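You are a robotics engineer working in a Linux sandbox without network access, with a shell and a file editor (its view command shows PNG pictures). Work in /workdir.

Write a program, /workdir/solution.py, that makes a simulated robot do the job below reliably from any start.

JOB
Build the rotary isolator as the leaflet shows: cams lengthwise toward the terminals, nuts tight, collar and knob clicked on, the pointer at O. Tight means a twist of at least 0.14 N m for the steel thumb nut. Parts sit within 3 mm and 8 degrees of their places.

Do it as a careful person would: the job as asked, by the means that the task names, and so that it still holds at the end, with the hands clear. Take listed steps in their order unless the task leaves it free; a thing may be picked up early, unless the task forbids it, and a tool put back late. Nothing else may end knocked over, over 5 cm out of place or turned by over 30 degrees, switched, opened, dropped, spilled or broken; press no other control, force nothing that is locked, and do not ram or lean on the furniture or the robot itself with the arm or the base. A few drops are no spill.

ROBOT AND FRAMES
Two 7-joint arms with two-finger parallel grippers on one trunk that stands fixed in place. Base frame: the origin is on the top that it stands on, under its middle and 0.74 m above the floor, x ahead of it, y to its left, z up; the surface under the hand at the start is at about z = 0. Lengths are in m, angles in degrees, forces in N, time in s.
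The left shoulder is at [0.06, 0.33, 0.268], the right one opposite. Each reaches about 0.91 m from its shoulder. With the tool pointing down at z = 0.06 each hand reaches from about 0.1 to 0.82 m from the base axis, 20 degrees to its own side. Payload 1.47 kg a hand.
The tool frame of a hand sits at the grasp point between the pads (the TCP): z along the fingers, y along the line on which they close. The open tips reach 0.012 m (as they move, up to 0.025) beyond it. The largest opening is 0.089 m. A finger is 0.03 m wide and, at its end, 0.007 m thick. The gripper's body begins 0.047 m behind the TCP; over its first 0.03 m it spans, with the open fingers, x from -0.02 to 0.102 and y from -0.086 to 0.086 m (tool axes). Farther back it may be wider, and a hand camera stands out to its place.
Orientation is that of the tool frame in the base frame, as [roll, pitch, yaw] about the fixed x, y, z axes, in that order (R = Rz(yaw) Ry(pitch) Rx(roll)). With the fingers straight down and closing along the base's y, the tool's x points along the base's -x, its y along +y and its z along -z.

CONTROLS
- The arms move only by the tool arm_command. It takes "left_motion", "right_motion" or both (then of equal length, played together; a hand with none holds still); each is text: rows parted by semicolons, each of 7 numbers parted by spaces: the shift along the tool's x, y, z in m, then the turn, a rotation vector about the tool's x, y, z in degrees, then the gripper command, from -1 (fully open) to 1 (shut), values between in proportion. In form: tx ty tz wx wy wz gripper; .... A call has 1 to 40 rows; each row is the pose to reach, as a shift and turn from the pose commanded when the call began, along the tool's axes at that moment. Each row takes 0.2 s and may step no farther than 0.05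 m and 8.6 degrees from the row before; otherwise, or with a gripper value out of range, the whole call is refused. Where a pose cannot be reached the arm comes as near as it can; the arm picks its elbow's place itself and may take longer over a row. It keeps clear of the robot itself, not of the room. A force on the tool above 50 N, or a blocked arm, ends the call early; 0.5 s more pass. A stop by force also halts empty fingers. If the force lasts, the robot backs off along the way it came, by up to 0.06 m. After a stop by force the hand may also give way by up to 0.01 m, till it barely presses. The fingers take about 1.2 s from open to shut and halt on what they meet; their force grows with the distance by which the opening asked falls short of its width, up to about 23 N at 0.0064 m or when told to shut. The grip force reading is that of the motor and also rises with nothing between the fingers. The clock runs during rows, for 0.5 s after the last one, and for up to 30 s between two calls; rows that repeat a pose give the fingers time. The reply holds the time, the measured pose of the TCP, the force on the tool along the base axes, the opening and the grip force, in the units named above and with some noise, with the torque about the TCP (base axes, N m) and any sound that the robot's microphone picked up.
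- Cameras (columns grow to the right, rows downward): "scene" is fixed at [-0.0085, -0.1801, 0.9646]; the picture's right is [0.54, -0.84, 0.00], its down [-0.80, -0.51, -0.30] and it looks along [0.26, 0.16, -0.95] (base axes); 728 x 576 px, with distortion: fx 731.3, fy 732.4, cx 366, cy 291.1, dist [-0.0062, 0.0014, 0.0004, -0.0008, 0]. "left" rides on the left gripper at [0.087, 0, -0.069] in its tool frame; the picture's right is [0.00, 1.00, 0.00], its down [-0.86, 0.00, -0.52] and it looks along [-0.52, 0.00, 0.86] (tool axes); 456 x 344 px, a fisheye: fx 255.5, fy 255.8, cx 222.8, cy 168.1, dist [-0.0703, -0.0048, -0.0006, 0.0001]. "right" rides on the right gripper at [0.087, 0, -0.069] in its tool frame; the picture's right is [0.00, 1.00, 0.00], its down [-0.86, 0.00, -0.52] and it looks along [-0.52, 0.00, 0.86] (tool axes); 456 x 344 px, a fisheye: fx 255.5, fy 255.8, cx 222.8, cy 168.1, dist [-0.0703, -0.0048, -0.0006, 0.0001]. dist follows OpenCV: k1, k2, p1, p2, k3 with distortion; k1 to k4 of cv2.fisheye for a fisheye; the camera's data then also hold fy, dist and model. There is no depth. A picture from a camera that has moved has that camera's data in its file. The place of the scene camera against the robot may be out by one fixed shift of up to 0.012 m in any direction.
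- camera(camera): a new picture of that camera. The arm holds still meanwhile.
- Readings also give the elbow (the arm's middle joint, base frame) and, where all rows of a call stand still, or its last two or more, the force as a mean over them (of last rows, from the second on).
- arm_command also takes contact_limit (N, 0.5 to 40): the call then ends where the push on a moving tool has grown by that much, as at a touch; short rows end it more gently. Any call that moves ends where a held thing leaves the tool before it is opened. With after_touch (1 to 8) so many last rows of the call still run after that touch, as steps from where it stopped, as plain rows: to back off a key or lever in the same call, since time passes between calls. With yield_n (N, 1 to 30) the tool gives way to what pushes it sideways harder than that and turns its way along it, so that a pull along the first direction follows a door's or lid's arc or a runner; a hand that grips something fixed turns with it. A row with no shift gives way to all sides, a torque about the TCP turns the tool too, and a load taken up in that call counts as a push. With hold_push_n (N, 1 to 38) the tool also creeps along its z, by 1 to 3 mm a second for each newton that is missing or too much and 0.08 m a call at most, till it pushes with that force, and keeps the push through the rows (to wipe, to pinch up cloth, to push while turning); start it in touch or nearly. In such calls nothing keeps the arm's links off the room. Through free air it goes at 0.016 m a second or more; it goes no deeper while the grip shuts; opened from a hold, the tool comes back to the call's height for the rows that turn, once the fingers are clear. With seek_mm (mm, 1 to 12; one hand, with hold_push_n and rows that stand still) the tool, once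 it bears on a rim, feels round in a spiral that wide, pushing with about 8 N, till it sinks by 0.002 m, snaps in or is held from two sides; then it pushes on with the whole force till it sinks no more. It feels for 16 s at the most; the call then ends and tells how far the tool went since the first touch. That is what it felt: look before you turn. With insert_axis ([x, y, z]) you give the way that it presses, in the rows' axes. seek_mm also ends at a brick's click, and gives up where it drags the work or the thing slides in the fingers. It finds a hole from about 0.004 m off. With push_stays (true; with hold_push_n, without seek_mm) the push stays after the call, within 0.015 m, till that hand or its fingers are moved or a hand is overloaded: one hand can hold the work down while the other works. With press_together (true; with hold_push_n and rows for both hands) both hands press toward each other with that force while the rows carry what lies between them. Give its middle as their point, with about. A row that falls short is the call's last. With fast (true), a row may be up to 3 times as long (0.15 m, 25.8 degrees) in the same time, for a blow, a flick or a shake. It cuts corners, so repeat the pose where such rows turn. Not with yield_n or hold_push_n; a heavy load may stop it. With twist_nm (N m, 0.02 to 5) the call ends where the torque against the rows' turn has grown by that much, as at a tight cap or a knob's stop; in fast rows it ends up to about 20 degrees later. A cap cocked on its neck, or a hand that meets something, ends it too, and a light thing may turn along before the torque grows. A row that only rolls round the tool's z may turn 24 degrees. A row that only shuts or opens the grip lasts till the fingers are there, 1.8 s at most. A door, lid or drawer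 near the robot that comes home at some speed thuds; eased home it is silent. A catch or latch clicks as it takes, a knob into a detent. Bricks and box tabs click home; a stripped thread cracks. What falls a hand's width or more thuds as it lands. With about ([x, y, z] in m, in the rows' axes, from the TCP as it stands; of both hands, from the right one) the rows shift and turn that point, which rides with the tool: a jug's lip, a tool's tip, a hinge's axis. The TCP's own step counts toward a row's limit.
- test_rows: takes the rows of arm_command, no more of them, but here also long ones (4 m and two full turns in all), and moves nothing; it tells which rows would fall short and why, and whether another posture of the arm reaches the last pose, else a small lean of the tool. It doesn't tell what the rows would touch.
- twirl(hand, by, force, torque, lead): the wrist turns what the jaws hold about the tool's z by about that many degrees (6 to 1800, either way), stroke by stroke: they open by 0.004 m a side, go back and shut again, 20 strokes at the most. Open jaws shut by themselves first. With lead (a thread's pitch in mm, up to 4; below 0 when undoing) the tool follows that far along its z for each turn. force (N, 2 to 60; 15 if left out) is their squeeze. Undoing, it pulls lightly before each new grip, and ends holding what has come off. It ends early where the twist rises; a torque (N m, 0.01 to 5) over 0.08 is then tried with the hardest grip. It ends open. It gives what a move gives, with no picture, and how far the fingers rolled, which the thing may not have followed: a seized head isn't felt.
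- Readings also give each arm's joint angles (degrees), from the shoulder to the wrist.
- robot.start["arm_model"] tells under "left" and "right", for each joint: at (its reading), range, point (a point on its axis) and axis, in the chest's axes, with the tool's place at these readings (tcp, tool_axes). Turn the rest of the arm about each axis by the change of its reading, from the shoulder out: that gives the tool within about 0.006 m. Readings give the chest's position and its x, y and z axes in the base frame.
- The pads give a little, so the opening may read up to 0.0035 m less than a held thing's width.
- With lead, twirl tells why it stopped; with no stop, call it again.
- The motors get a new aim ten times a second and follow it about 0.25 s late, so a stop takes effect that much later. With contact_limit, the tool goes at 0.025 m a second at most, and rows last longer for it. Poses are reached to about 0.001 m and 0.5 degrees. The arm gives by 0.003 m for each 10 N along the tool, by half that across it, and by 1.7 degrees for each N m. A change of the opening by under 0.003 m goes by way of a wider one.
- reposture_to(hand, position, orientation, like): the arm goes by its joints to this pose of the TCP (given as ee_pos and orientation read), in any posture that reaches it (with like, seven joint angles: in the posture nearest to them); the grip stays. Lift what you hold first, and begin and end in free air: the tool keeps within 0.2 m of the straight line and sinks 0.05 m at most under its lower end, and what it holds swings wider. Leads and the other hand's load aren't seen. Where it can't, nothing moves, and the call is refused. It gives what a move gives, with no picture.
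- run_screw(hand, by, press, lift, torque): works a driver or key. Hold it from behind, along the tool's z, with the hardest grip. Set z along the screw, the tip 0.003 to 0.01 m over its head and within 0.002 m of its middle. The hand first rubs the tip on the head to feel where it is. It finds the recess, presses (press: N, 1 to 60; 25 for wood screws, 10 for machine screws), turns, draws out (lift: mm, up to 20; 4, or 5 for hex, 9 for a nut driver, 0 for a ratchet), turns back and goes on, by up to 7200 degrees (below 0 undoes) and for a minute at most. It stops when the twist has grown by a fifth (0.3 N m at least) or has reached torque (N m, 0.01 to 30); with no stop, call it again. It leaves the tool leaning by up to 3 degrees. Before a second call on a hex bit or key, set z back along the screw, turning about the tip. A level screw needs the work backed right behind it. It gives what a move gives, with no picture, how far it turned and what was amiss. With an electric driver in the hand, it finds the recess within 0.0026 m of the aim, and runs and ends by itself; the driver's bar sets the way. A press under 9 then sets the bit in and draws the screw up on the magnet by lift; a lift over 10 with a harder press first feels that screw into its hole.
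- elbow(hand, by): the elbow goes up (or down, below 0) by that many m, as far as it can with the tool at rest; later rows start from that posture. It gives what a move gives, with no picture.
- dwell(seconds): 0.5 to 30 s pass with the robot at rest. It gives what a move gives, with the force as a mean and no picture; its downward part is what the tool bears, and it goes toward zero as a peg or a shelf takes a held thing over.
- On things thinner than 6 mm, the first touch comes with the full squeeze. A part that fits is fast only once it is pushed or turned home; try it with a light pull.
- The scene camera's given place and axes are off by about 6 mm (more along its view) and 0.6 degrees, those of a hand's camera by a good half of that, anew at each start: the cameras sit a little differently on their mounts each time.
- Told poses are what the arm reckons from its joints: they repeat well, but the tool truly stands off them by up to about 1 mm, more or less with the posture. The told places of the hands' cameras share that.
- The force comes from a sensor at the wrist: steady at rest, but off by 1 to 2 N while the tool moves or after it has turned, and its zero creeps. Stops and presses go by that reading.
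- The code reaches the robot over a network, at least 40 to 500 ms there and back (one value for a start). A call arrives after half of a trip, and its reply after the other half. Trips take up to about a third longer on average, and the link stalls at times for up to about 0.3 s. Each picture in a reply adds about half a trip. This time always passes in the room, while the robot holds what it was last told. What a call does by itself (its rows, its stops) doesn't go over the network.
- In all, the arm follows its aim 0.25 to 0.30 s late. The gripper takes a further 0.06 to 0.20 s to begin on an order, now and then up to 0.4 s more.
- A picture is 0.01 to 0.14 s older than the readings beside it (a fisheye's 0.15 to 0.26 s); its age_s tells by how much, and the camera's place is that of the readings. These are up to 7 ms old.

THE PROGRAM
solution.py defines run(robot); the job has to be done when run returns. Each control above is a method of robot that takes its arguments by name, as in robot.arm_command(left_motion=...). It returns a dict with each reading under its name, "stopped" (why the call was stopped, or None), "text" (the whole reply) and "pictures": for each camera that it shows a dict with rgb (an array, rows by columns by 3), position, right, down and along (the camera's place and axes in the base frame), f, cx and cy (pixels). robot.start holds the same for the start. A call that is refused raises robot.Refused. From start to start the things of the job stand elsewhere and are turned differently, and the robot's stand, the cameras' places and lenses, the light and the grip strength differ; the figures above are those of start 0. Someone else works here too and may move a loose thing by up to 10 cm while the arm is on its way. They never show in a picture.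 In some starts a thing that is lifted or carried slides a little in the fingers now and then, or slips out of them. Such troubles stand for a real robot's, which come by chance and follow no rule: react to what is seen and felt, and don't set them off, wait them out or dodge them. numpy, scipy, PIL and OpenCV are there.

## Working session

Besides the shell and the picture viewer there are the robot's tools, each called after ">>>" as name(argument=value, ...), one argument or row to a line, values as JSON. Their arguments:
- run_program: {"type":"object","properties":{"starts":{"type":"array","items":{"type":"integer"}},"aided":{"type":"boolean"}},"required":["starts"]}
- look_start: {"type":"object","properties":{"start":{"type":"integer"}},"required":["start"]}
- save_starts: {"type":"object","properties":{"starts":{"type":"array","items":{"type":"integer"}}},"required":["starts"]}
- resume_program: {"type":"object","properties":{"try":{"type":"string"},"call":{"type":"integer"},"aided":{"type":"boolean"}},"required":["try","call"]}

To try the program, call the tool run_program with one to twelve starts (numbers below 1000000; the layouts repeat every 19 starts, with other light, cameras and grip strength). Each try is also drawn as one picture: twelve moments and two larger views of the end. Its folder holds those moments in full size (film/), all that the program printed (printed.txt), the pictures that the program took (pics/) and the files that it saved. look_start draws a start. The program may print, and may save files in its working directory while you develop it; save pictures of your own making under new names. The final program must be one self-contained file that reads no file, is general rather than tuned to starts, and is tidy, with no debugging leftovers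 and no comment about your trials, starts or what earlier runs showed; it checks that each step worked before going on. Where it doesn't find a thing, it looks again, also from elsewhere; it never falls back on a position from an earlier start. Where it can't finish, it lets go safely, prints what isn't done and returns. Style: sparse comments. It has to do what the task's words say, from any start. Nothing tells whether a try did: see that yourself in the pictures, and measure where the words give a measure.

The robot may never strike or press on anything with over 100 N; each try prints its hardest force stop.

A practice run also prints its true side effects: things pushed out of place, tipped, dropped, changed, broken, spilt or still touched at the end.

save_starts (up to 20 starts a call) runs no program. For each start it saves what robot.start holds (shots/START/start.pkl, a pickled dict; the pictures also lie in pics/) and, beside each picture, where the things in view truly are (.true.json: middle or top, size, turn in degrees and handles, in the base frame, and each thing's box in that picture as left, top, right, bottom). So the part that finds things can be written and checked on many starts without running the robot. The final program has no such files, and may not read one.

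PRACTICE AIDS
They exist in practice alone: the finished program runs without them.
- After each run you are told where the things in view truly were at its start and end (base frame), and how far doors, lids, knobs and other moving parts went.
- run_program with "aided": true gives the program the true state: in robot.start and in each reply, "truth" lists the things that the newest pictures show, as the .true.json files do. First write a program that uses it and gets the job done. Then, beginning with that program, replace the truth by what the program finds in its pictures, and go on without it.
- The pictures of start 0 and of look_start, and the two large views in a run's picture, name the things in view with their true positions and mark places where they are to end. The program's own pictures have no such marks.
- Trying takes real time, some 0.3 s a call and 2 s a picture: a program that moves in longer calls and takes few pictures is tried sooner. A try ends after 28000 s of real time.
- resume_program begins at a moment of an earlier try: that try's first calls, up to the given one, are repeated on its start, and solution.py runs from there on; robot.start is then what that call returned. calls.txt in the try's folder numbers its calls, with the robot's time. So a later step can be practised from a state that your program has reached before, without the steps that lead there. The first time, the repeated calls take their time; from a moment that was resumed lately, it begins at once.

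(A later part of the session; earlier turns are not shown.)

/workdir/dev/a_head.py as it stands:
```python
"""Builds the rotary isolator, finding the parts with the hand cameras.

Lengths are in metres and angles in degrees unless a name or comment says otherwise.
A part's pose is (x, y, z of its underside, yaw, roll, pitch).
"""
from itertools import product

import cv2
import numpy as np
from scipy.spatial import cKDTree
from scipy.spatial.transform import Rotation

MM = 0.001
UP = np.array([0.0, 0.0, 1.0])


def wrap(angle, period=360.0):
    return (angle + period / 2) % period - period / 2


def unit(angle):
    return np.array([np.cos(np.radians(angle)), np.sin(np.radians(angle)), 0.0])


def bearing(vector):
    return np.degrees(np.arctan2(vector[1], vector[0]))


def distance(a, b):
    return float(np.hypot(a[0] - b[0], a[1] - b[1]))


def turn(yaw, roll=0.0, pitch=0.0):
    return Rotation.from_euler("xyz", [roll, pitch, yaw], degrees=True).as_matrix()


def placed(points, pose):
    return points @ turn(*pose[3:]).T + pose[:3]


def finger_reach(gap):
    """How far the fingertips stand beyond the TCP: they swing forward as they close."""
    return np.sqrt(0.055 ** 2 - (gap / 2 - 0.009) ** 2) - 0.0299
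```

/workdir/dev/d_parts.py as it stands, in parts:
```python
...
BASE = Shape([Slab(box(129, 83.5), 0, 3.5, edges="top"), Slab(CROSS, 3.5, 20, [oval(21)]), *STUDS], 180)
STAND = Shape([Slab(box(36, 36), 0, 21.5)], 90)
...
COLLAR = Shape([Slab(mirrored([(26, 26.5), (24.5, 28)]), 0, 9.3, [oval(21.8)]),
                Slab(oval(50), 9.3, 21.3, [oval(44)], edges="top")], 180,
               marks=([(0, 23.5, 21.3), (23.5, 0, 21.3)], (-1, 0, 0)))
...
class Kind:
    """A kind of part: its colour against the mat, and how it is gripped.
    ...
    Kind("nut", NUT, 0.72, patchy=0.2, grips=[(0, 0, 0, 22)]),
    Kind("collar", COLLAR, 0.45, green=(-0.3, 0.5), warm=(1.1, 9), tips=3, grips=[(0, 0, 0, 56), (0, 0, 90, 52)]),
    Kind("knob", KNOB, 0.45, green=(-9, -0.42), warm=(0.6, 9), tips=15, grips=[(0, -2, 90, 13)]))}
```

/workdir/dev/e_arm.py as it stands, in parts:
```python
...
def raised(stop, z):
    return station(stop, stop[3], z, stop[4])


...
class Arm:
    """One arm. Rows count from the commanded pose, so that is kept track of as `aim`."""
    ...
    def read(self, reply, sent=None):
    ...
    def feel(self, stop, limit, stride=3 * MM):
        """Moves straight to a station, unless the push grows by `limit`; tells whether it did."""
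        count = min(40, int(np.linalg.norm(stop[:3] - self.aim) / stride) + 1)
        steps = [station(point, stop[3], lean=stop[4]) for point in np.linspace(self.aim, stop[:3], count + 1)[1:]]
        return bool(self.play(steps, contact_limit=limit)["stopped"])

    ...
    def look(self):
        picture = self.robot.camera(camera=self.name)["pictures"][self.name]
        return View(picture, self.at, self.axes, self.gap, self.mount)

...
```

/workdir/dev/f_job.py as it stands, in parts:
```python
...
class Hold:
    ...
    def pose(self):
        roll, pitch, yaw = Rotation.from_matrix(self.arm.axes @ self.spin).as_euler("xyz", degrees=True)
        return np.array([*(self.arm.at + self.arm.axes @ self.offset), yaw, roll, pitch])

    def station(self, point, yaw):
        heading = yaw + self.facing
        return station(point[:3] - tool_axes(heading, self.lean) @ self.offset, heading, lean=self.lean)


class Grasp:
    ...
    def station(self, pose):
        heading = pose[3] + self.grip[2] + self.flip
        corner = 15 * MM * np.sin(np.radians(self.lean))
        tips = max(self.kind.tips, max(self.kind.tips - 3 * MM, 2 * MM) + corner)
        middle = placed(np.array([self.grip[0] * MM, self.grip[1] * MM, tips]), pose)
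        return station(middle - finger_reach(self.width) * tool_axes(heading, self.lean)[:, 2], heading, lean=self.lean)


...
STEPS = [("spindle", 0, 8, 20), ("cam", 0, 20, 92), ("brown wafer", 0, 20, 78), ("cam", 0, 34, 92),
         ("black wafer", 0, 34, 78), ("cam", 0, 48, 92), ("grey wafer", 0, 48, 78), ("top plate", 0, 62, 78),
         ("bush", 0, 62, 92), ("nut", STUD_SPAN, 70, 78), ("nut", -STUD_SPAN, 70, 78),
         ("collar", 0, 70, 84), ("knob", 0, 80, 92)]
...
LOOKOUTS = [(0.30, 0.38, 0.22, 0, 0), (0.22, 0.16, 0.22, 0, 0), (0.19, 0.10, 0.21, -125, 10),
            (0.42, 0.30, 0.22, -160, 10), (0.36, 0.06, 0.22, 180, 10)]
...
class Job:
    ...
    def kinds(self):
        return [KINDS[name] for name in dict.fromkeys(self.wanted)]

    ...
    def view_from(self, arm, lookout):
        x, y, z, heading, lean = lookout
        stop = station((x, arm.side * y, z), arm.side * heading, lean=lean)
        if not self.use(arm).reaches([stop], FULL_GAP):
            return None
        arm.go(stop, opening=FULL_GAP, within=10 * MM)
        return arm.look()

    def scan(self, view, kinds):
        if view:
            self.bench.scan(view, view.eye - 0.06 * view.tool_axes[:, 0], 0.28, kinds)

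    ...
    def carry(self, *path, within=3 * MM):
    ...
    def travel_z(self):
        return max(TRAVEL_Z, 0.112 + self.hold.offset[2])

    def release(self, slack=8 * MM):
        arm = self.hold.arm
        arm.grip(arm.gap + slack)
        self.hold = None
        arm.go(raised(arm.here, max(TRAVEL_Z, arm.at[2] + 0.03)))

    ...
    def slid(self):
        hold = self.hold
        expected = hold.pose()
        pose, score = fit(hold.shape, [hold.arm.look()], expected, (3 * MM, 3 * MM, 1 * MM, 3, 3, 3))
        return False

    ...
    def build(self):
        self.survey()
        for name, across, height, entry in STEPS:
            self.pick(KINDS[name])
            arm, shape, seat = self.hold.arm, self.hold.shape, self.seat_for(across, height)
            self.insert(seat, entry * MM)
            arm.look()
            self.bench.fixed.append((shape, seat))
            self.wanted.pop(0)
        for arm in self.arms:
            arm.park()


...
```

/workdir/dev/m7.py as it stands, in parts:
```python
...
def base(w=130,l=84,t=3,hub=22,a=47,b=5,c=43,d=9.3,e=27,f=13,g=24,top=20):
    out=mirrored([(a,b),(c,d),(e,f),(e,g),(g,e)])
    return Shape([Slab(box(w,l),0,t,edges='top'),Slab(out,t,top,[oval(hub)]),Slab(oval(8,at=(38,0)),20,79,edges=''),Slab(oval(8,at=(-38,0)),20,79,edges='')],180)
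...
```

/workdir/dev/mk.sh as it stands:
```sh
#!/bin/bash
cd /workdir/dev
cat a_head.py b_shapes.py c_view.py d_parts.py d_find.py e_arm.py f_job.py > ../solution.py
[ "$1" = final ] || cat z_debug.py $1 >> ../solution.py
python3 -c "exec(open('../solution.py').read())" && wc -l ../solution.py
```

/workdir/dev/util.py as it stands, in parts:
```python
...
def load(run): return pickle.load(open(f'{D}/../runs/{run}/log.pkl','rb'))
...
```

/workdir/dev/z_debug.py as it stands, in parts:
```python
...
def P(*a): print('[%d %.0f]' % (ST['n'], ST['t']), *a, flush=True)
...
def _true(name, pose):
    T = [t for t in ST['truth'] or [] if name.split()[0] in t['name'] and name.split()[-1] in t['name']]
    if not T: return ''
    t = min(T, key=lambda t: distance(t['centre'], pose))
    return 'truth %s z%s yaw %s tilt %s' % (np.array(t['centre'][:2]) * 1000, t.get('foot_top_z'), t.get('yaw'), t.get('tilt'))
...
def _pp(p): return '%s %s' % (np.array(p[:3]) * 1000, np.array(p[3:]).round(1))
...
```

View /workdir/start0/pics/000_scene.png

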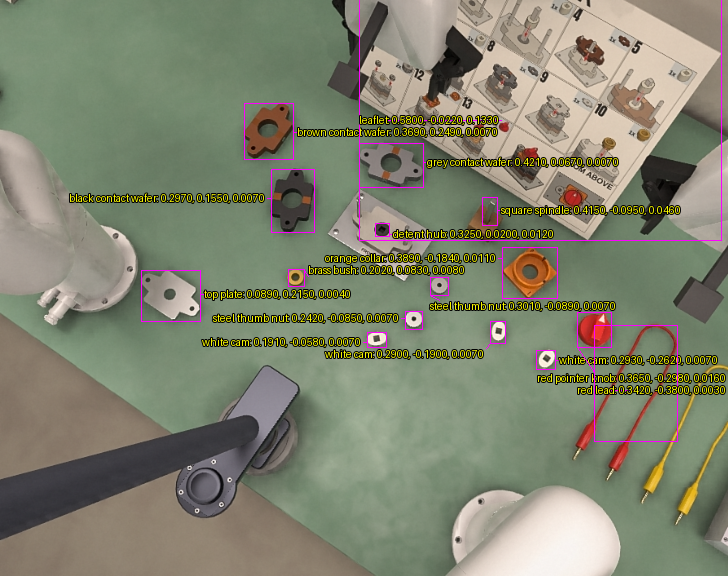

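```bash
cd /workdir; ls shots shots/0 shots/0/pics; python3 - <<'E'
import json
t=json.load(open('/workdir/shots/0/pics/000_scene.true.json'))
print(json.dumps(t)[:3500])
E
ls runs/009_start19 runs/009_start19/pics | head -50
```

```text
shots:
0
1
10
11
12
13
14
15
16
17
18
2
3
4
5
6
7
8
9

shots/0:
pics
start.pkl

shots/0/pics:
000_left.json
000_left.png
000_left.true.json
000_right.json
000_right.png
000_right.true.json
000_scene.json
000_scene.png
000_scene.true.json
{"time_s": 0.0, "things": [{"name": "square spindle", "centre": [0.415, -0.095, 0.046], "size": [0.008, 0.008, 0.084], "yaw": -90.0, "tilt": 0, "foot_top_z": [0.004, 0.088], "box": [482, 197, 497, 225]}, {"name": "brown contact wafer", "centre": [0.369, 0.249, 0.007], "size": [0.094, 0.054, 0.014], "yaw": -178.0, "tilt": 0, "foot_top_z": [0.0, 0.014], "box": [244, 103, 293, 159]}, {"name": "white cam", "centre": [0.191, -0.058, 0.007], "size": [0.018, 0.027, 0.014], "yaw": -138.0, "tilt": 0, "foot_top_z": [0.0, 0.014], "box": [367, 332, 386, 347]}, {"name": "black contact wafer", "centre": [0.297, 0.155, 0.007], "size": [0.094, 0.054, 0.014], "yaw": 25.0, "tilt": 0, "foot_top_z": [0.0, 0.014], "box": [271, 169, 314, 232]}, {"name": "white cam", "centre": [0.29, -0.19, 0.007], "size": [0.018, 0.027, 0.014], "yaw": 110.0, "tilt": 0, "foot_top_z": [0.0, 0.014], "box": [490, 321, 505, 343]}, {"name": "grey contact wafer", "centre": [0.421, 0.067, 0.007], "size": [0.094, 0.054, 0.014], "yaw": -77.0, "tilt": 0, "foot_top_z": [0.0, 0.014], "box": [359, 143, 423, 187]}, {"name": "white cam", "centre": [0.293, -0.262, 0.007], "size": [0.018, 0.027, 0.014], "yaw": 85.0, "tilt": 0, "foot_top_z": [0.0, 0.014], "box": [536, 350, 555, 369]}, {"name": "top plate", "centre": [0.089, 0.215, 0.004], "size": [0.094, 0.054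, 0.008], "yaw": 91.0, "tilt": 0, "foot_top_z": [0.0, 0.008], "box": [141, 270, 200, 321]}, {"name": "brass bush", "centre": [0.202, 0.083, 0.008], "size": [0.022, 0.022, 0.015], "yaw": -123.0, "tilt": 0, "foot_top_z": [0.0, 0.015], "box": [288, 269, 304, 286]}, {"name": "steel thumb nut", "centre": [0.301, -0.089, 0.007], "size": [0.022, 0.022, 0.014], "yaw": -51.0, "tilt": 0, "foot_top_z": [0.0, 0.014], "box": [430, 277, 448, 295]}, {"name": "steel thumb nut", "centre": [0.242, -0.085, 0.007], "size": [0.022, 0.022, 0.014], "yaw": 40.0, "tilt": 0, "foot_top_z": [0.0, 0.014], "box": [405, 311, 422, 329]}, {"name": "orange collar", "centre": [0.389, -0.184, 0.011], "size": [0.052, 0.056, 0.021], "yaw": -107.0, "tilt": 0, "foot_top_z": [0.0, 0.021], "box": [502, 247, 557, 298]}, {"name": "red pointer knob", "centre": [0.365, -0.298, 0.016], "size": [0.043, 0.043, 0.031], "yaw": -79.0, "tilt": 0, "foot_top_z": [0.0, 0.031], "box": [577, 312, 611, 347]}, {"name": "leaflet", "centre": [0.58, -0.022, 0.133], "size": [0.42, 0.193, 0.265], "yaw": -92.0, "tilt": 0, "foot_top_z": [0.0, 0.265], "box": [359, -3, 721, 240]}, {"name": "detent hub", "centre": [0.325, 0.02, 0.012], "moves": "turns", "axis": [0.0, 0.0, -1.0], "pivot": [0.325, 0.02, 0.012], "now": 0.0, "shut_open": [0.0, 90.0], "box": [375, 223, 389, 236]}, {"name": "red lead", "centre": [0.342, -0.38, 0.003], "corners": [[0.255, -0.356, 0.006], [0.255, -0.404, 0.006], [0.414, -0.397, 0.002], [0.415, -0.362, 0.002]], "top_z": 0.006, "box": [594, 325, 677, 441]}]}
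runs/009_start19:
calls.txt
film
film.png
log.pkl
pics
printed.txt
solution.py

runs/009_start19/pics:
000_left.json
000_left.png
000_right.json
000_right.png
000_scene.json
000_scene.png
005_left.json
005_left.png
007_left.json
007_left.png
010_left.json
010_left.png
016_right.json
016_right.png
018_right.json
018_right.png
021_right.json
021_right.png
```

```bash
cd /workdir; python3 - <<'E'
import json,cv2,numpy as np
ims=[]
for s in range(19):
    im=cv2.imread(f'shots/{s}/pics/000_scene.png')
    t=json.load(open(f'shots/{s}/pics/000_scene.true.json'))
    b=[x for x in t['things'] if x['name']=='leaflet'][0]['box']
    c=im[max(0,b[1]):b[3],max(0,b[0]):b[2]]
    c=cv2.resize(c,(480,330),interpolation=cv2.INTER_CUBIC)
    cv2.putText(c,str(s),(5,320),0,1,(0,0,255),2)
    ims.append(c)
ims.append(np.zeros_like(ims[0]))
cv2.imwrite('v/a.png',np.vstack([np.hstack(ims[i:i+4]) for i in range(0,20,4)]))
E
```

```text
Traceback (most recent call last):
  File "<stdin>", line 6, in <module>
IndexError: list index out of range
```

View /workdir/v/a.png

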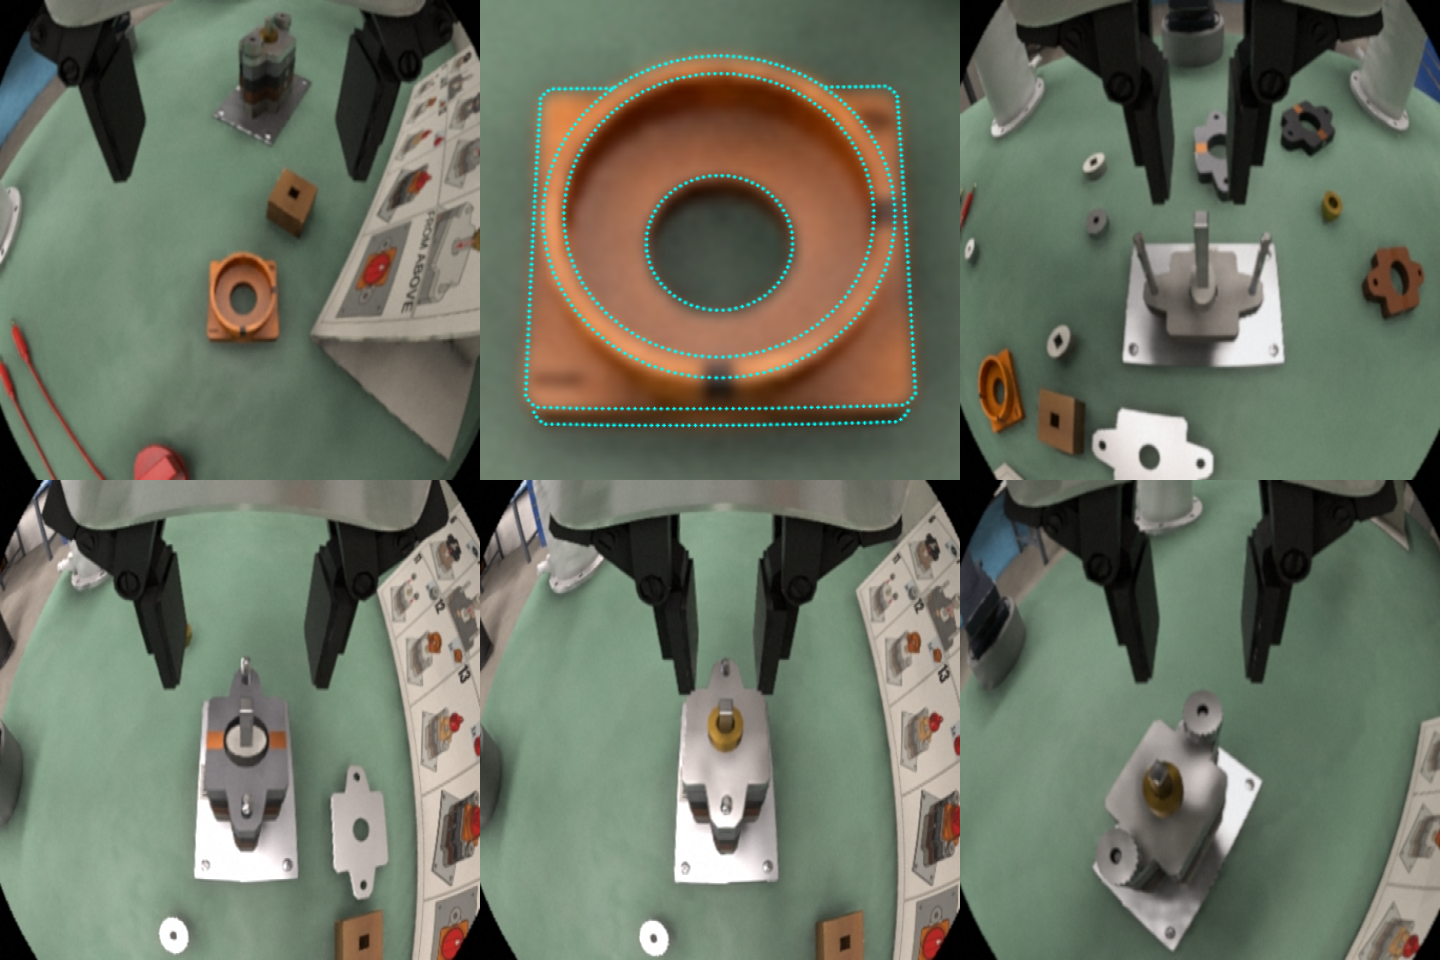

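```bash
cd /workdir; python3 - <<'E'
import json,cv2,numpy as np
ims=[]
for s in range(19):
    im=cv2.imread(f'shots/{s}/pics/000_scene.png')
    t=json.load(open(f'shots/{s}/pics/000_scene.true.json'))
    c=im[0:300,300:728]
    c=cv2.resize(c,(480,336),interpolation=cv2.INTER_CUBIC)
    cv2.putText(c,str(s),(5,320),0,1,(0,0,255),2)
    ims.append(c)
ims.append(np.zeros_like(ims[0]))
cv2.imwrite('v/a.png',np.vstack([np.hstack(ims[i:i+4]) for i in range(0,20,4)]))
E
```

```text
(no output)
```

View /workdir/v/a.png

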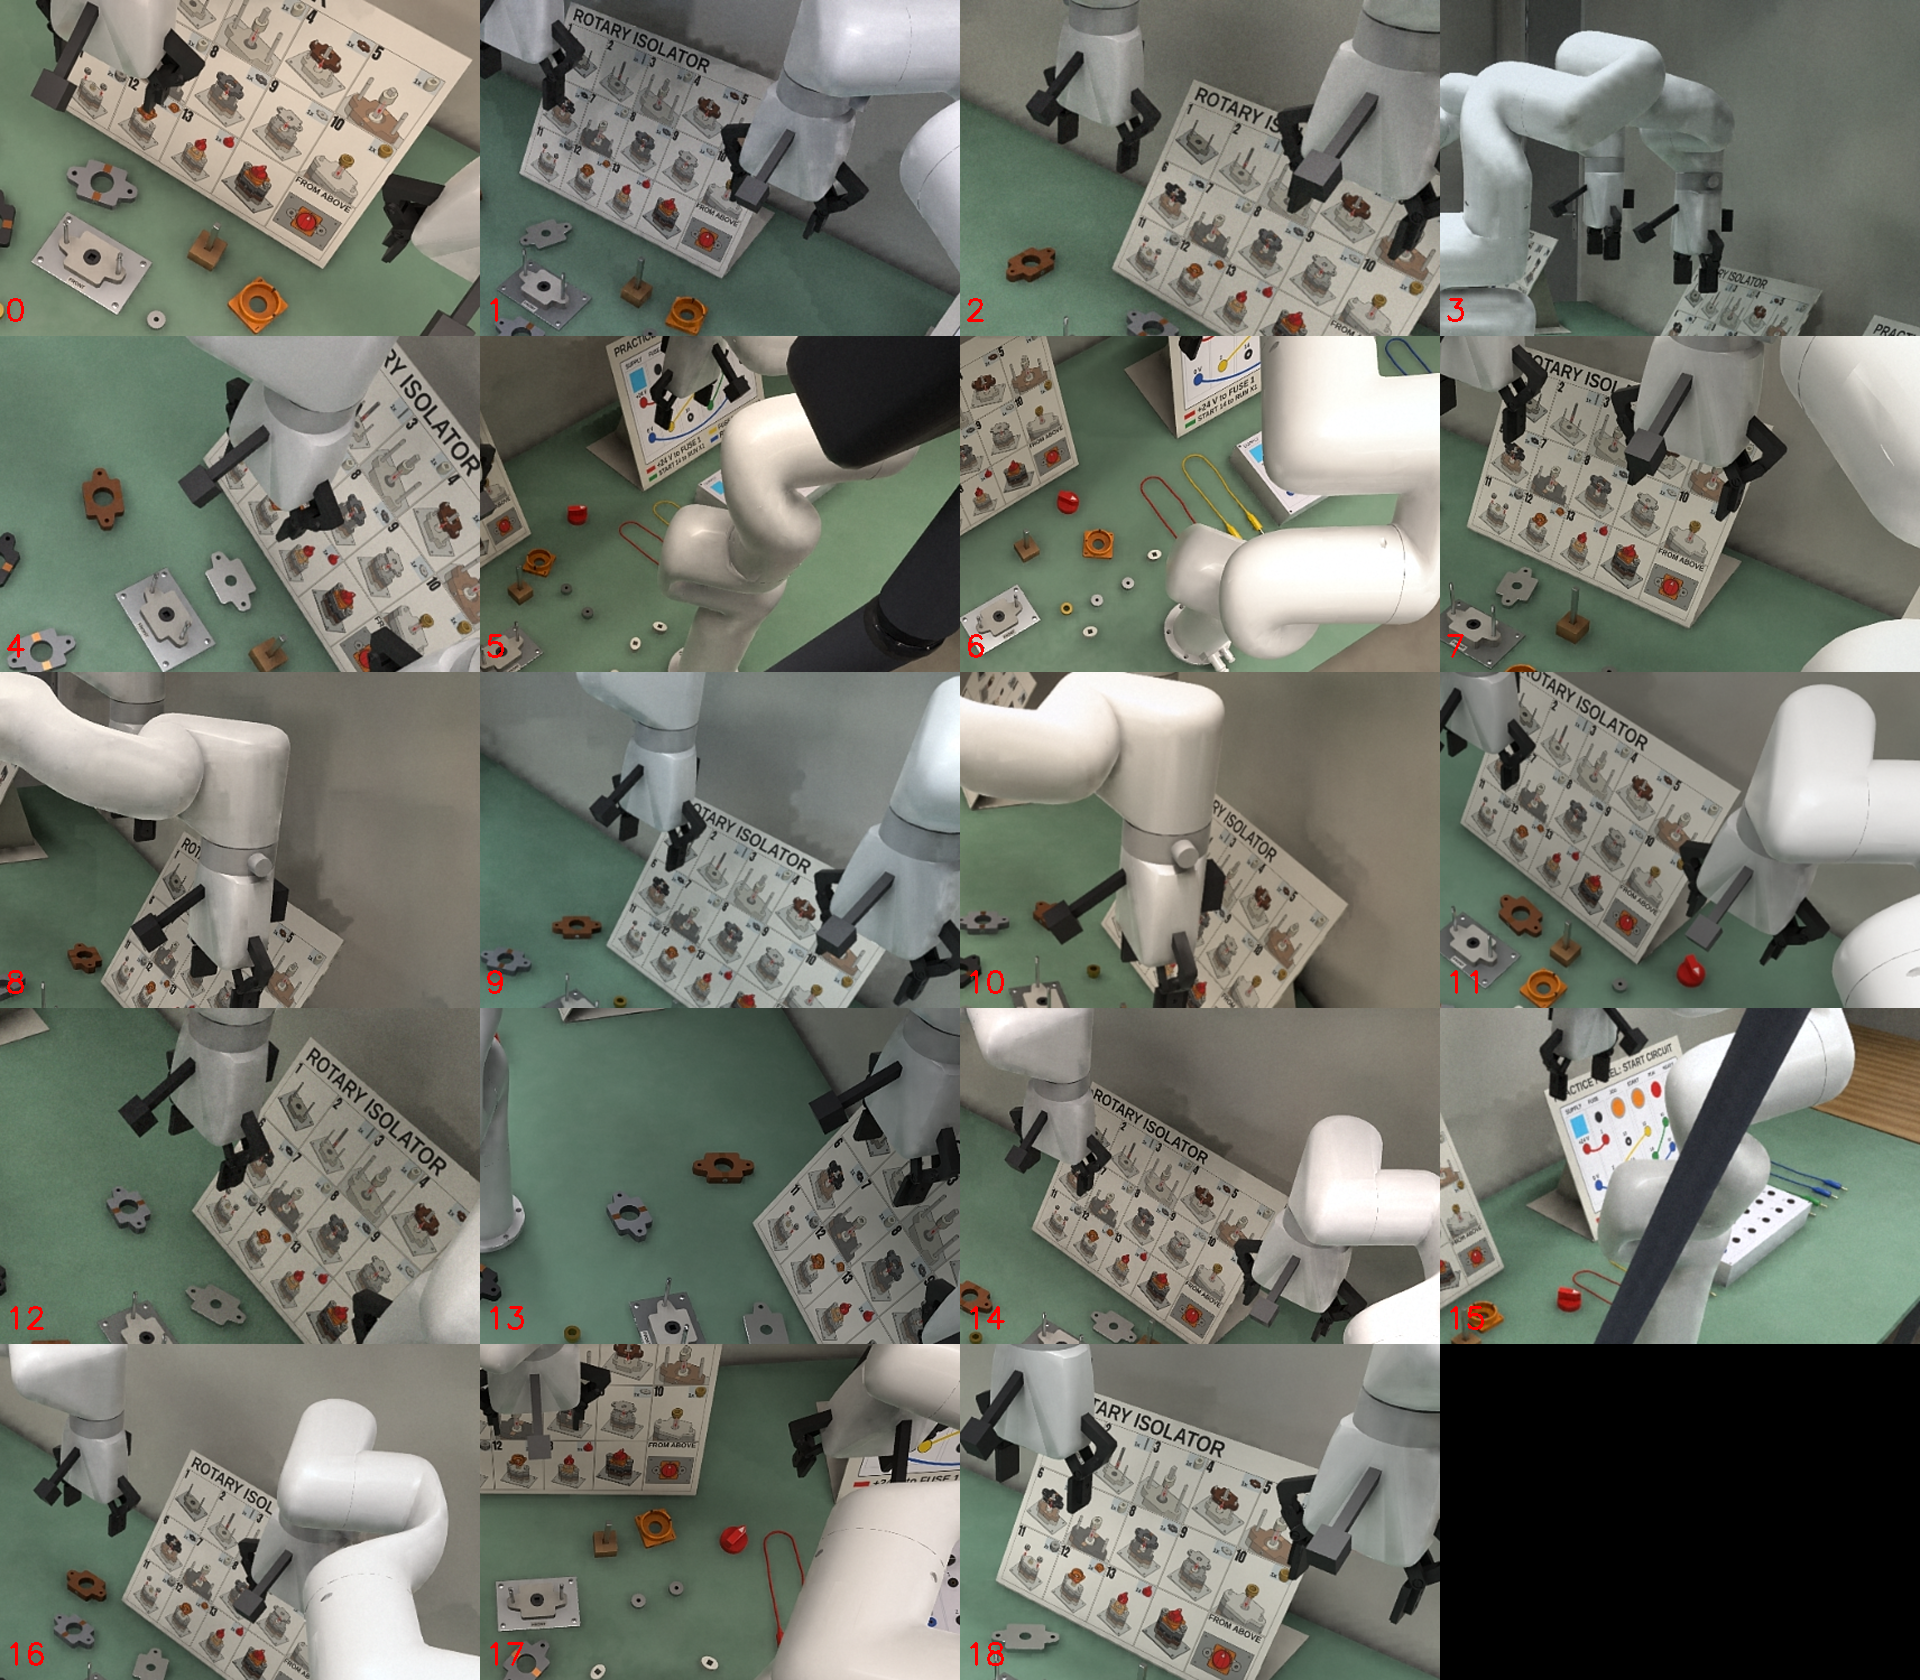

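```bash
cd /workdir; tail -30 runs/014_start8/solution.py; head -30 runs/014_start8/printed.txt | cut -c1-250; sed -n 310,322p runs/015_start14/calls.txt | cut -c1-160; head -5 runs/015_start14/printed.txt | cut -c1-700
```

```text
import numpy as np
def run(robot):
    def show(r): print(r['time_s'], r['left_ee_pos'], r['left_orientation'], r['left_ft_force'], r['left_joint angles'], r['stopped'] if 'stopped' in r else '')
    show(robot.start)
    g = 1 - 2 * .0605 / .0889
    r = robot.arm_command(left_motion=';'.join('0 0 %f 0 0 0 %f' % (z, g) for z in (-.043, -.0858, -.0858, -.0858))); show(r); print(r['text'])
    for _ in range(3): show(robot.dwell(seconds=0.5))
    z = 0
    for d in (.004, -.004, .002, .002, -.002, -.002):
        show(robot.arm_command(left_motion='0 0 %f 0 0 0 %f' % (d, g))); show(robot.dwell(seconds=1.0))
336.1 [0.3243, -0.0299, 0.0593] [-180.0, -0.9, -90.0] [0.0, 0.2, -0.1] [15.4, 14.8, 37.6, 133.8, -15.0, 34.6, -25.7] None
337.6 [0.3169, -0.0272, 0.1381] [179.5, -0.4, -91.0] [0.1, 0.3, -0.1] [11.6, 1.8, 42.6, 131.2, -0.8, 47.5, -36.3] None
time_s: 337.6
left_ee_pos: [0.3169, -0.0272, 0.1381]
left_orientation: [179.5, -0.4, -91.0]
left_ft_force: [0.1, 0.3, -0.1]
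left_mean force: [-0.4, 0.41, 0.44]
left_torque: [-0.04, 0.01, 0.0]
left_finger_gap: 0.0605
left_finger_force: 0.0
left_joint angles: [11.6, 1.8, 42.6, 131.2, -0.8, 47.5, -36.3]
left_elbow: [0.1001, 0.2857, 0.5601]
right_ee_pos: [0.2803, -0.4201, 0.28]
right_orientation: [179.9, 0.0, 69.9]
right_ft_force: [-0.3, 0.4, -0.3]
right_mean force: [-0.29, 0.37, -0.37]
right_torque: [-0.05, -0.05, 0.0]
right_finger_gap: 0.0245
right_finger_force: 0.1
right_joint angles: [-21.5, -49.5, -0.5, 147.6, -0.4, 81.7, -91.7]
right_elbow: [-0.1161, -0.261, 0.4981]
left joints allow a turn about the tool's z of: [140.0, -210.0]
chest position: [-0.0, 0.0, 0.2679]
chest axes: [[1.0, 0.0, 0.0], [0.0, 1.0, 0.0], [0.0, 0.0, 1.0]]
338.8 [0.3169, -0.0273, 0.1381] [179.5, -0.4, -91.0] [-0.1, 0.3, -0.1] [11.6, 1.8, 42.6, 131.2, -0.8, 47.5, -36.3] None
340.1 [0.3169, -0.0273, 0.1381] [179.5, -0.4, -91.0] [0.0, 0.3, -0.1] [11.6, 1.9, 42.6, 131.2, -0.8, 47.5, -36.3] None
341.3 [0.3169, -0.0273, 0.1381] [179.5, -0.4, -91.0] [-0.1, 0.2, -0.2] [11.6, 1.9, 42.6, 131.2, -0.8, 47.5, -36.3] None
342.3 [0.3173, -0.0277, 0.1342] [179.5, -0.4, -91.0] [0.0, 0.2, -0.1] [11.6, 2.5, 42.6, 131.4, -1.5, 46.8, -35.9] None
344.1 [0.3171, -0.0276, 0.1341] [179.5, -0.4, -91.0] [0.0, 0.2, 0.1] [11.6, 2.5, 42.6, 131.4, -1.4, 46.8, -35.9] None
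345.0 [0.3176, -0.0274, 0.139] [179.5, -0.4, -91.0] [-0.1, 0.1, -0.2] [11.6, 1.9, 42.5, 131.0, -0.9, 47.6, -36.4] None
310 686.9 s arm_command
311 689.1 s arm_command
312 751.1 s twirl
313 811.6 s twirl
314 836.2 s twirl
315 837.9 s arm_command
316 839.6 s arm_command
317 839.9 s camera
318 840.5 s test_rows
319 843.2 s arm_command
320 843.6 s camera
321 844.4 s test_rows
322 844.9 s test_rows
[29 42] fit calibrate d [1.13 1.05 0.  ] [-0.6  0.   0. ] score 0.82 
[29 42] base left [324.41  19.26   0.  ] [269.7   0.    0. ] mount [ 0.57  3.7  -4.72 -3.38 -1.39  6.03]
[58 99] fit calibrate d [0.58 0.17 0.  ] [0.3 0.  0. ] score 0.80 
[58 99] base right [324.99  19.43   0.  ] [270.   0.   0.] mount [-2.63  1.9   5.81  6.8   5.09 -0.47]
[58 99] loose black wafer 155,149,124 q1.65; bush 252,149,0 q1.69; brown wafer 319,221,93 q1.63; grey wafer 199,38,6 q1.63; cam 98,-116,140 q1.90; nut 269,-83,0 q1.85; cam 209,-103,30 q1.83; nut 292,-288,0 q1.53; top plate 423,-21,87 q1.80; collar 412,-181,302 q1.37; spindle 414,-96,-0 q1.57; cam 361,-104,41 q1.82; knob 421,-313,166 q1.34
```

```bash
cd /workdir/dev; python3 - <<'E'
s=open('d_parts.py').read()
s=s.replace('Kind("collar", COLLAR, 0.45, green=(-0.3, 0.5), warm=(1.1, 9)','Kind("collar", COLLAR, 0.45, green=(-0.35, 0.5), warm=(0.5, 9)')
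open('d_parts.py','w').write(s)
s=open('f_job.py').read()
s=s.replace("for name, across, height, entry in STEPS:\n","for name, across, height, entry in STEPS[-len(self.wanted):]:\n")
open('f_job.py','w').write(s)
E
cat > r1.py <<'E'

def _survey(self):
    r, l = self.arms
    self.base = {l: np.array([.32441, .01926, 0, 269.7, 0, 0]), r: np.array([.32499, .01943, 0, 270, 0, 0])}
    l.mount[:] = np.array([0.57, 3.7, -4.72, -3.38, -1.39, 6.03]) * MM
    r.mount[:] = np.array([-2.63, 1.9, 5.81, 6.8, 5.09, -0.47]) * MM
    self.wanted = ['collar', 'knob']
    self.bench.fixed = [(BASE, self.base[r]), (STAND, np.array([.414, -.096, 0, 0, 0, 0.]))]
    l.parked = True
    for lo in LOOKOUTS[3:]:
        self.scan(self.view_from(r, lo), self.kinds())
Job.survey = _survey
_arm_init = Arm.__init__
def _ai(self, robot, name):
    robot.start.setdefault('arm_model', {n: {'point': [[0.06, 0.33 * s, 0.0]]} for n, s in (('left', 1), ('right', -1))})
    _arm_init(self, robot, name)
Arm.__init__ = _ai
def _insert(self, seat, entry):
    hold, arm = self.hold, self.hold.arm
    stop = hold.station(seat, seat[3])
    self.carry(raised(stop, self.travel_z()))
    self.slid()
    rim = stop[2] + entry - seat[2]
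    self.carry(raised(stop, rim + 12 * MM), within=0.7 * MM)
    def show(tag): P(tag, _pp(hold.pose()), 'F', arm.force, 'gap', arm.gap, _true(hold.kind.name, seat))
    for limit in (3, 6, 12, 20, 30):
        arm.feel(raised(stop, stop[2] - 8 * MM), limit, 1 * MM); show('limit %d' % limit)
        arm.look(); show('look')
        if 'click' in arm.reply['text']: break
    arm.feel(raised(stop, arm.aim[2] + 6 * MM), 5, 1 * MM); show('pull')
    arm.look(); show('look')
    self.release(6 * MM)
Job.insert = _insert
E
./mk.sh r1.py; python3 - <<'E'
import pickle
s=pickle.load(open('/workdir/shots/14/start.pkl','rb'))
print(s['arm_model']['left']['point'][0], s['arm_model']['right']['point'][0], s['chest position'])
E
```

```text
1106 ../solution.py
[0.06, 0.33, 0.0] [0.06, -0.33, 0.0] [-0.0002, -0.0001, 0.2678]
```

>>> resume_program(
  try="015_start14",
  call=317,
  aided=true,
)

```text
start 14: the program ran to its end; ended at 952 s after 66 calls; force stops 0; side effects: none; picture: runs/016_start14/film.png
truly, at the start (base frame, m): square spindle middle [0.415, -0.095, 0.046], turned -90.0 degrees; brown contact wafer middle [0.319, 0.221, 0.007], turned 93.0 degrees; white cam middle [0.209, -0.103, 0.007], turned 29.0 degrees; black contact wafer middle [0.156, 0.15, 0.007], turned -56.0 degrees; white cam middle [0.362, -0.103, 0.007], turned 43.0 degrees; grey contact wafer middle [0.199, 0.038, 0.007], turned -174.0 degrees; white cam middle [0.098, -0.116, 0.007], turned 140.0 degrees; top plate middle [0.424, -0.019, 0.004], turned -92.0 degrees; brass bush middle [0.253, 0.151, 0.008], turned 102.0 degrees; steel thumb nut middle [0.269, -0.083, 0.007], turned -27.0 degrees; steel thumb nut middle [0.295, -0.29, 0.007], turned -47.0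 degrees; orange collar middle [0.413, -0.18, 0.011], turned -58.0 degrees; red pointer knob middle [0.422, -0.312, 0.016], turned 164.0 degrees; leaflet middle [0.595, 0.023, 0.133], turned -98.0 degrees; detent hub middle [0.325, 0.02, 0.012], turned to 0.0 degrees (shut 0.0, open 90.0); red lead middle [0.342, -0.38, 0.003]
truly, at the end (base frame, m): square spindle middle [0.325, 0.02, 0.05], turned -90.0 degrees; brown contact wafer middle [0.325, 0.02, 0.027], turned 90.0 degrees; white cam middle [0.325, 0.02, 0.041], turned -90.0 degrees; black contact wafer middle [0.325, 0.02, 0.041], turned 90.0 degrees; white cam middle [0.325, 0.02, 0.055], turned -90.0 degrees; grey contact wafer middle [0.325, 0.02, 0.055], turned -90.0 degrees; white cam middle [0.325, 0.02, 0.027], turned 90.0 degrees; top plate middle [0.325, 0.02, 0.066], turned -90.0 degrees; brass bush middle [0.325, 0.02, 0.07], turned -69.0 degrees; steel thumb nut middle [0.325, -0.018, 0.077], turned 44.0 degrees; steel thumb nut middle [0.325, 0.058, 0.077], turned 13.0 degrees; orange collar middle [0.325, 0.02, 0.081], turned -90.0 degrees; red pointer knob middle [0.325, 0.02, 0.097], turned -90.0 degrees; red plug middle [0.223, -0.404, 0.006], turned -90.0 degrees; yellow plug middle [0.223, -0.454, 0.006], turned -90.0 degrees; red plug middle [0.223, -0.356, 0.006], turned -90.0 degrees
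truly, parts that move: detent hub turns from 0 (shut) to 90 (open) degrees: 0 at the start, 0 to 0 on the way, 0 at the end
[47 917] fit slid d [0.07 0.18 0.14] [-0.3 -1.9 -0.5] score 0.69 expected [324.83  19.06 111.7 ] [-90.1  -0.1  -0.2]truth [325.  19.] z[0.112, 0.143] yaw -90.0 tilt 0
[49 925] arm_command {'contact_limit': 3} at [322.4  19.7 121.8] F [-0.1, 0.2, -0.5] T [-0.02, -0.02, 0.0] gap 0.0127 | stopped: stopped in row 26 (right hand): TOUCH; line | heard: snap
[49 925] limit 3 [324.93  19.69  81.7 ] [-90.2  -0.1   0. ] F [-0.1  0.2 -0.5] gap 0.0127 truth [325.  20.] z[0.082, 0.113] yaw -90.0 tilt 0
[50 925] look [324.93  19.69  81.7 ] [-90.2  -0.1   0. ] F [-0.1  0.2 -0.5] gap 0.0127 truth [325.  20.] z[0.082, 0.113] yaw -90.0 tilt 0
[51 928] arm_command {'contact_limit': 6} at [322.6  20.2 121.3] F [-0.1, -0.2, 0.4] T [-0.01, -0.01, 0.0] gap 0.0127 | stopped: stopped in row 6 (right hand): TOUCH; line | 
[51 928] limit 6 [325.13  20.12  81.2 ] [-90.2  -0.1  -0.1] F [-0.1 -0.2  0.4] gap 0.0127 truth [325.  20.] z[0.081, 0.113] yaw -90.0 tilt 0
[52 928] look [325.13  20.12  81.2 ] [-90.2  -0.1  -0.1] F [-0.1 -0.2  0.4] gap 0.0127 truth [325.  20.] z[0.081, 0.113] yaw -90.0 tilt 0
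[53 930] arm_command {'contact_limit': 12} at [322.5  20.1 121.3] F [-0.4, -0.3, 1.1] T [-0.09, 0.02, 0.0] gap 0.0127 | stopped: stopped in row 8 (right hand): TOUCH; line | 
[53 930] limit 12 [325.03  19.97  81.2 ] [-89.7  -0.1  -0.2] F [-0.4 -0.3  1.1] gap 0.0127 truth [325.  20.] z[0.081, 0.113] yaw -90.0 tilt 0
[54 930] look [325.03  19.97  81.2 ] [-89.7  -0.1  -0.2] F [-0.4 -0.3  1.1] gap 0.0127 truth [325.  20.] z[0.081, 0.113] yaw -90.0 tilt 0
[55 934] limit 20 [325.37  21.29  81.  ] [-90.2   0.1   0. ] F [-4.5 -4.1 18.2] gap 0.0133 truth [325.  21.] z[0.081, 0.113] yaw -90.0 tilt 1
[56 934] look [325.37  21.29  81.  ] [-90.2   0.1   0. ] F [-4.5 -4.1 18.2] gap 0.0133 truth [325.  22.] z[0.081, 0.113] yaw -90.0 tilt 1
[57 937] limit 30 [326.05  21.36  79.62] [-89.6   0.5   0.2] F [-7.6 -7.2 31.2] gap 0.0133 truth [326.  21.] z[0.081, 0.113] yaw -90.0 tilt 1
[58 937] look [326.05  21.36  79.62] [-89.6   0.5   0.2] F [-7.6 -7.2 31.2] gap 0.0133 truth [326.  21.] z[0.081, 0.113] yaw -90.0 tilt 1
[59 940] pull [326.34  20.55  79.61] [-89.9   0.2   0.5] F [-3.2 -0.4 18.3] gap 0.0133 truth [326.  21.] z[0.081, 0.112] yaw -90.0 tilt 0
[60 940] look [326.34  20.55  79.61] [-89.9   0.2   0.5] F [-3.2 -0.4 18.3] gap 0.0133 truth [326.  21.] z[0.081, 0.112] yaw -90.0 tilt 0
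[60 940] release knob [326.34  20.55  79.61] [-89.9   0.2   0.5] F [-3.2 -0.4 18.3]
[66 952] end; real 225 s, 22 pictures
```

```bash
cd /workdir; cut -c1-260 runs/016_start14/printed.txt; tail -25 runs/016_start14/calls.txt
```

```text
[0 0] SEARCH right (0.42, 0.3, 0.22, -160, 10)
[3 847] SEARCH right (0.36, 0.06, 0.22, 180, 10)
[8 852] plan collar right (0, 0, 0, 56) lean 0 [ 411.79 -180.42   24.71] [481.8   0. ] room 7 
[16 866] take collar [ 413.19 -179.48    0.  ] [-58.   0.   0.] gap 0.0561 offset [-0.11 -0.04 24.7 ] truth [ 414. -179.] z[0.0, 0.021] yaw -58.0 tilt 0
[19 871] fit slid d [0.51 0.17 0.4 ] [-0.9 -0.2  0.8] score 0.61 expected [325.26  20.12 120.2 ] [-90.2  -0.1   0. ]truth [325.  20.] z[0.12, 0.141] yaw -90.0 tilt 0
[21 878] arm_command {'contact_limit': 3} at [325.5  19.9 100.9] F [-0.1, 0.4, 0.2] T [-0.02, 0.02, 0.0] gap 0.0561 | stopped: stopped in row 22 (right hand): TOUCH; line | 
[21 878] limit 3 [325.46  19.92  76.2 ] [-90.2  -0.1   0. ] F [-0.1  0.4  0.2] gap 0.0561 truth [326.  20.] z[0.076, 0.098] yaw -90.0 tilt 0
[22 878] look [325.46  19.92  76.2 ] [-90.2  -0.1   0. ] F [-0.1  0.4  0.2] gap 0.0561 truth [326.  20.] z[0.076, 0.098] yaw -90.0 tilt 0
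[23 882] arm_command {'contact_limit': 6} at [324.4  20.2  94.7] F [-1.3, 2.2, 0.1] T [0.01, 0.07, -0.04] gap 0.0561 | stopped: stopped in row 11 (right hand): TOUCH; line | heard: snap
[23 882] limit 6 [324.44  20.13  70.  ] [-89.6   0.1  -0.2] F [-1.3  2.2  0.1] gap 0.0561 truth [325.  20.] z[0.07, 0.091] yaw -90.0 tilt 0
[24 882] look [324.44  20.13  70.  ] [-89.6   0.1  -0.2] F [-1.3  2.2  0.1] gap 0.0561 truth [325.  20.] z[0.07, 0.091] yaw -90.0 tilt 0
[25 885] arm_command {'contact_limit': 12} at [324.4  20.2  94.7] F [-1.8, 2.5, 0.6] T [-0.02, 0.02, 0.0] gap 0.0561 | stopped: stopped in row 7 (right hand): TOUCH; line | 
[25 885] limit 12 [324.44  20.18  70.  ] [-89.7   0.1  -0.1] F [-1.8  2.5  0.6] gap 0.0561 truth [325.  20.] z[0.07, 0.091] yaw -90.0 tilt 0
[26 885] look [324.44  20.18  70.  ] [-89.7   0.1  -0.1] F [-1.8  2.5  0.6] gap 0.0561 truth [325.  20.] z[0.07, 0.091] yaw -90.0 tilt 0
[27 888] arm_command {'contact_limit': 20} at [324.4  20.2  94.7] F [-1.8, 2.2, 0.6] T [-0.01, -0.01, 0.17] gap 0.0561 | stopped: stopped in row 9 (right hand): TOUCH; line | 
[27 888] limit 20 [324.44  20.18  70.  ] [-89.7   0.1  -0.1] F [-1.8  2.2  0.6] gap 0.0561 truth [325.  20.] z[0.07, 0.091] yaw -90.0 tilt 0
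[28 888] look [324.44  20.18  70.  ] [-89.7   0.1  -0.1] F [-1.8  2.2  0.6] gap 0.0561 truth [325.  20.] z[0.07, 0.091] yaw -90.0 tilt 0
[29 891] limit 30 [324.51  20.13  69.9 ] [-89.8  -0.2  -0.2] F [-8.5 -4.4 17.5] gap 0.0561 truth [325.  20.] z[0.07, 0.091] yaw -90.0 tilt 0
[30 891] look [324.51  20.13  69.9 ] [-89.8  -0.2  -0.2] F [-8.5 -4.4 17.5] gap 0.0561 truth [325.  20.] z[0.07, 0.091] yaw -90.0 tilt 0
[31 894] arm_command {'contact_limit': 5} at [324.5  20.2  94.6] F [-0.6, 0.8, 0.5] T [0.01, 0.0, 0.02] gap 0.0561 | stopped: stopped in row 7 (right hand): TOUCH; line | 
[31 894] pull [324.41  20.13  69.9 ] [-89.7  -0.2  -0.2] F [-0.6  0.8  0.5] gap 0.0561 truth [325.  20.] z[0.07, 0.091] yaw -90.0 tilt 0
[32 894] look [324.41  20.13  69.9 ] [-89.7  -0.2  -0.2] F [-0.6  0.8  0.5] gap 0.0561 truth [325.  20.] z[0.07, 0.091] yaw -90.0 tilt 0
[32 894] release collar [324.41  20.13  69.9 ] [-89.7  -0.2  -0.2] F [-0.6  0.8  0.5]
[36 898] plan knob right (0, -2, 90, 13) lean 0 [ 421.39 -310.88   40.04] [434.1   0. ] room 31 
[44 911] take knob [ 421.34 -311.69   -0.  ] [-197.    0.    0.] gap 0.0127 offset [-2.67 -0.07 40.1 ] truth [ 422. -312.] z[0.0, 0.031] yaw 163.0 tilt 0
[47 917] fit slid d [0.07 0.18 0.14] [-0.3 -1.9 -0.5] score 0.69 expected [324.83  19.06 111.7 ] [-90.1  -0.1  -0.2]truth [325.  19.] z[0.112, 0.143] yaw -90.0 tilt 0
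[49 925] arm_command {'contact_limit': 3} at [322.4  19.7 121.8] F [-0.1, 0.2, -0.5] T [-0.02, -0.02, 0.0] gap 0.0127 | stopped: stopped in row 26 (right hand): TOUCH; line | heard: snap
[49 925] limit 3 [324.93  19.69  81.7 ] [-90.2  -0.1   0. ] F [-0.1  0.2 -0.5] gap 0.0127 truth [325.  20.] z[0.082, 0.113] yaw -90.0 tilt 0
[50 925] look [324.93  19.69  81.7 ] [-90.2  -0.1   0. ] F [-0.1  0.2 -0.5] gap 0.0127 truth [325.  20.] z[0.082, 0.113] yaw -90.0 tilt 0
[51 928] arm_command {'contact_limit': 6} at [322.6  20.2 121.3] F [-0.1, -0.2, 0.4] T [-0.01, -0.01, 0.0] gap 0.0127 | stopped: stopped in row 6 (right hand): TOUCH; line | 
[51 928] limit 6 [325.13  20.12  81.2 ] [-90.2  -0.1  -0.1] F [-0.1 -0.2  0.4] gap 0.0127 truth [325.  20.] z[0.081, 0.113] yaw -90.0 tilt 0
[52 928] look [325.13  20.12  81.2 ] [-90.2  -0.1  -0.1] F [-0.1 -0.2  0.4] gap 0.0127 truth [325.  20.] z[0.081, 0.113] yaw -90.0 tilt 0
[53 930] arm_command {'contact_limit': 12} at [322.5  20.1 121.3] F [-0.4, -0.3, 1.1] T [-0.09, 0.02, 0.0] gap 0.0127 | stopped: stopped in row 8 (right hand): TOUCH; line | 
[53 930] limit 12 [325.03  19.97  81.2 ] [-89.7  -0.1  -0.2] F [-0.4 -0.3  1.1] gap 0.0127 truth [325.  20.] z[0.081, 0.113] yaw -90.0 tilt 0
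[54 930] look [325.03  19.97  81.2 ] [-89.7  -0.1  -0.2] F [-0.4 -0.3  1.1] gap 0.0127 truth [325.  20.] z[0.081, 0.113] yaw -90.0 tilt 0
[55 934] limit 20 [325.37  21.29  81.  ] [-90.2   0.1   0. ] F [-4.5 -4.1 18.2] gap 0.0133 truth [325.  21.] z[0.081, 0.113] yaw -90.0 tilt 1
[56 934] look [325.37  21.29  81.  ] [-90.2   0.1   0. ] F [-4.5 -4.1 18.2] gap 0.0133 truth [325.  22.] z[0.081, 0.113] yaw -90.0 tilt 1
[57 937] limit 30 [326.05  21.36  79.62] [-89.6   0.5   0.2] F [-7.6 -7.2 31.2] gap 0.0133 truth [326.  21.] z[0.081, 0.113] yaw -90.0 tilt 1
[58 937] look [326.05  21.36  79.62] [-89.6   0.5   0.2] F [-7.6 -7.2 31.2] gap 0.0133 truth [326.  21.] z[0.081, 0.113] yaw -90.0 tilt 1
[59 940] pull [326.34  20.55  79.61] [-89.9   0.2   0.5] F [-3.2 -0.4 18.3] gap 0.0133 truth [326.  21.] z[0.081, 0.112] yaw -90.0 tilt 0
[60 940] look [326.34  20.55  79.61] [-89.9   0.2   0.5] F [-3.2 -0.4 18.3] gap 0.0133 truth [326.  21.] z[0.081, 0.112] yaw -90.0 tilt 0
[60 940] release knob [326.34  20.55  79.61] [-89.9   0.2   0.5] F [-3.2 -0.4 18.3]
[66 952] end; real 225 s, 22 pictures
359 907.0 s arm_command
360 909.1 s arm_command
361 910.6 s arm_command
362 912.5 s arm_command
363 916.6 s arm_command
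364 917.0 s camera
365 918.7 s arm_command
366 924.9 s arm_command
367 925.3 s camera
368 927.5 s arm_command
369 927.9 s camera
370 930.5 s arm_command
371 930.9 s camera
372 933.9 s arm_command
373 934.3 s camera
374 937.4 s arm_command
375 937.8 s camera
376 940.2 s arm_command
377 940.6 s camera
378 942.9 s arm_command
379 944.4 s arm_command
380 945.9 s arm_command
381 946.2 s camera
382 950.5 s arm_command
383 952.0 s reposture_to
```

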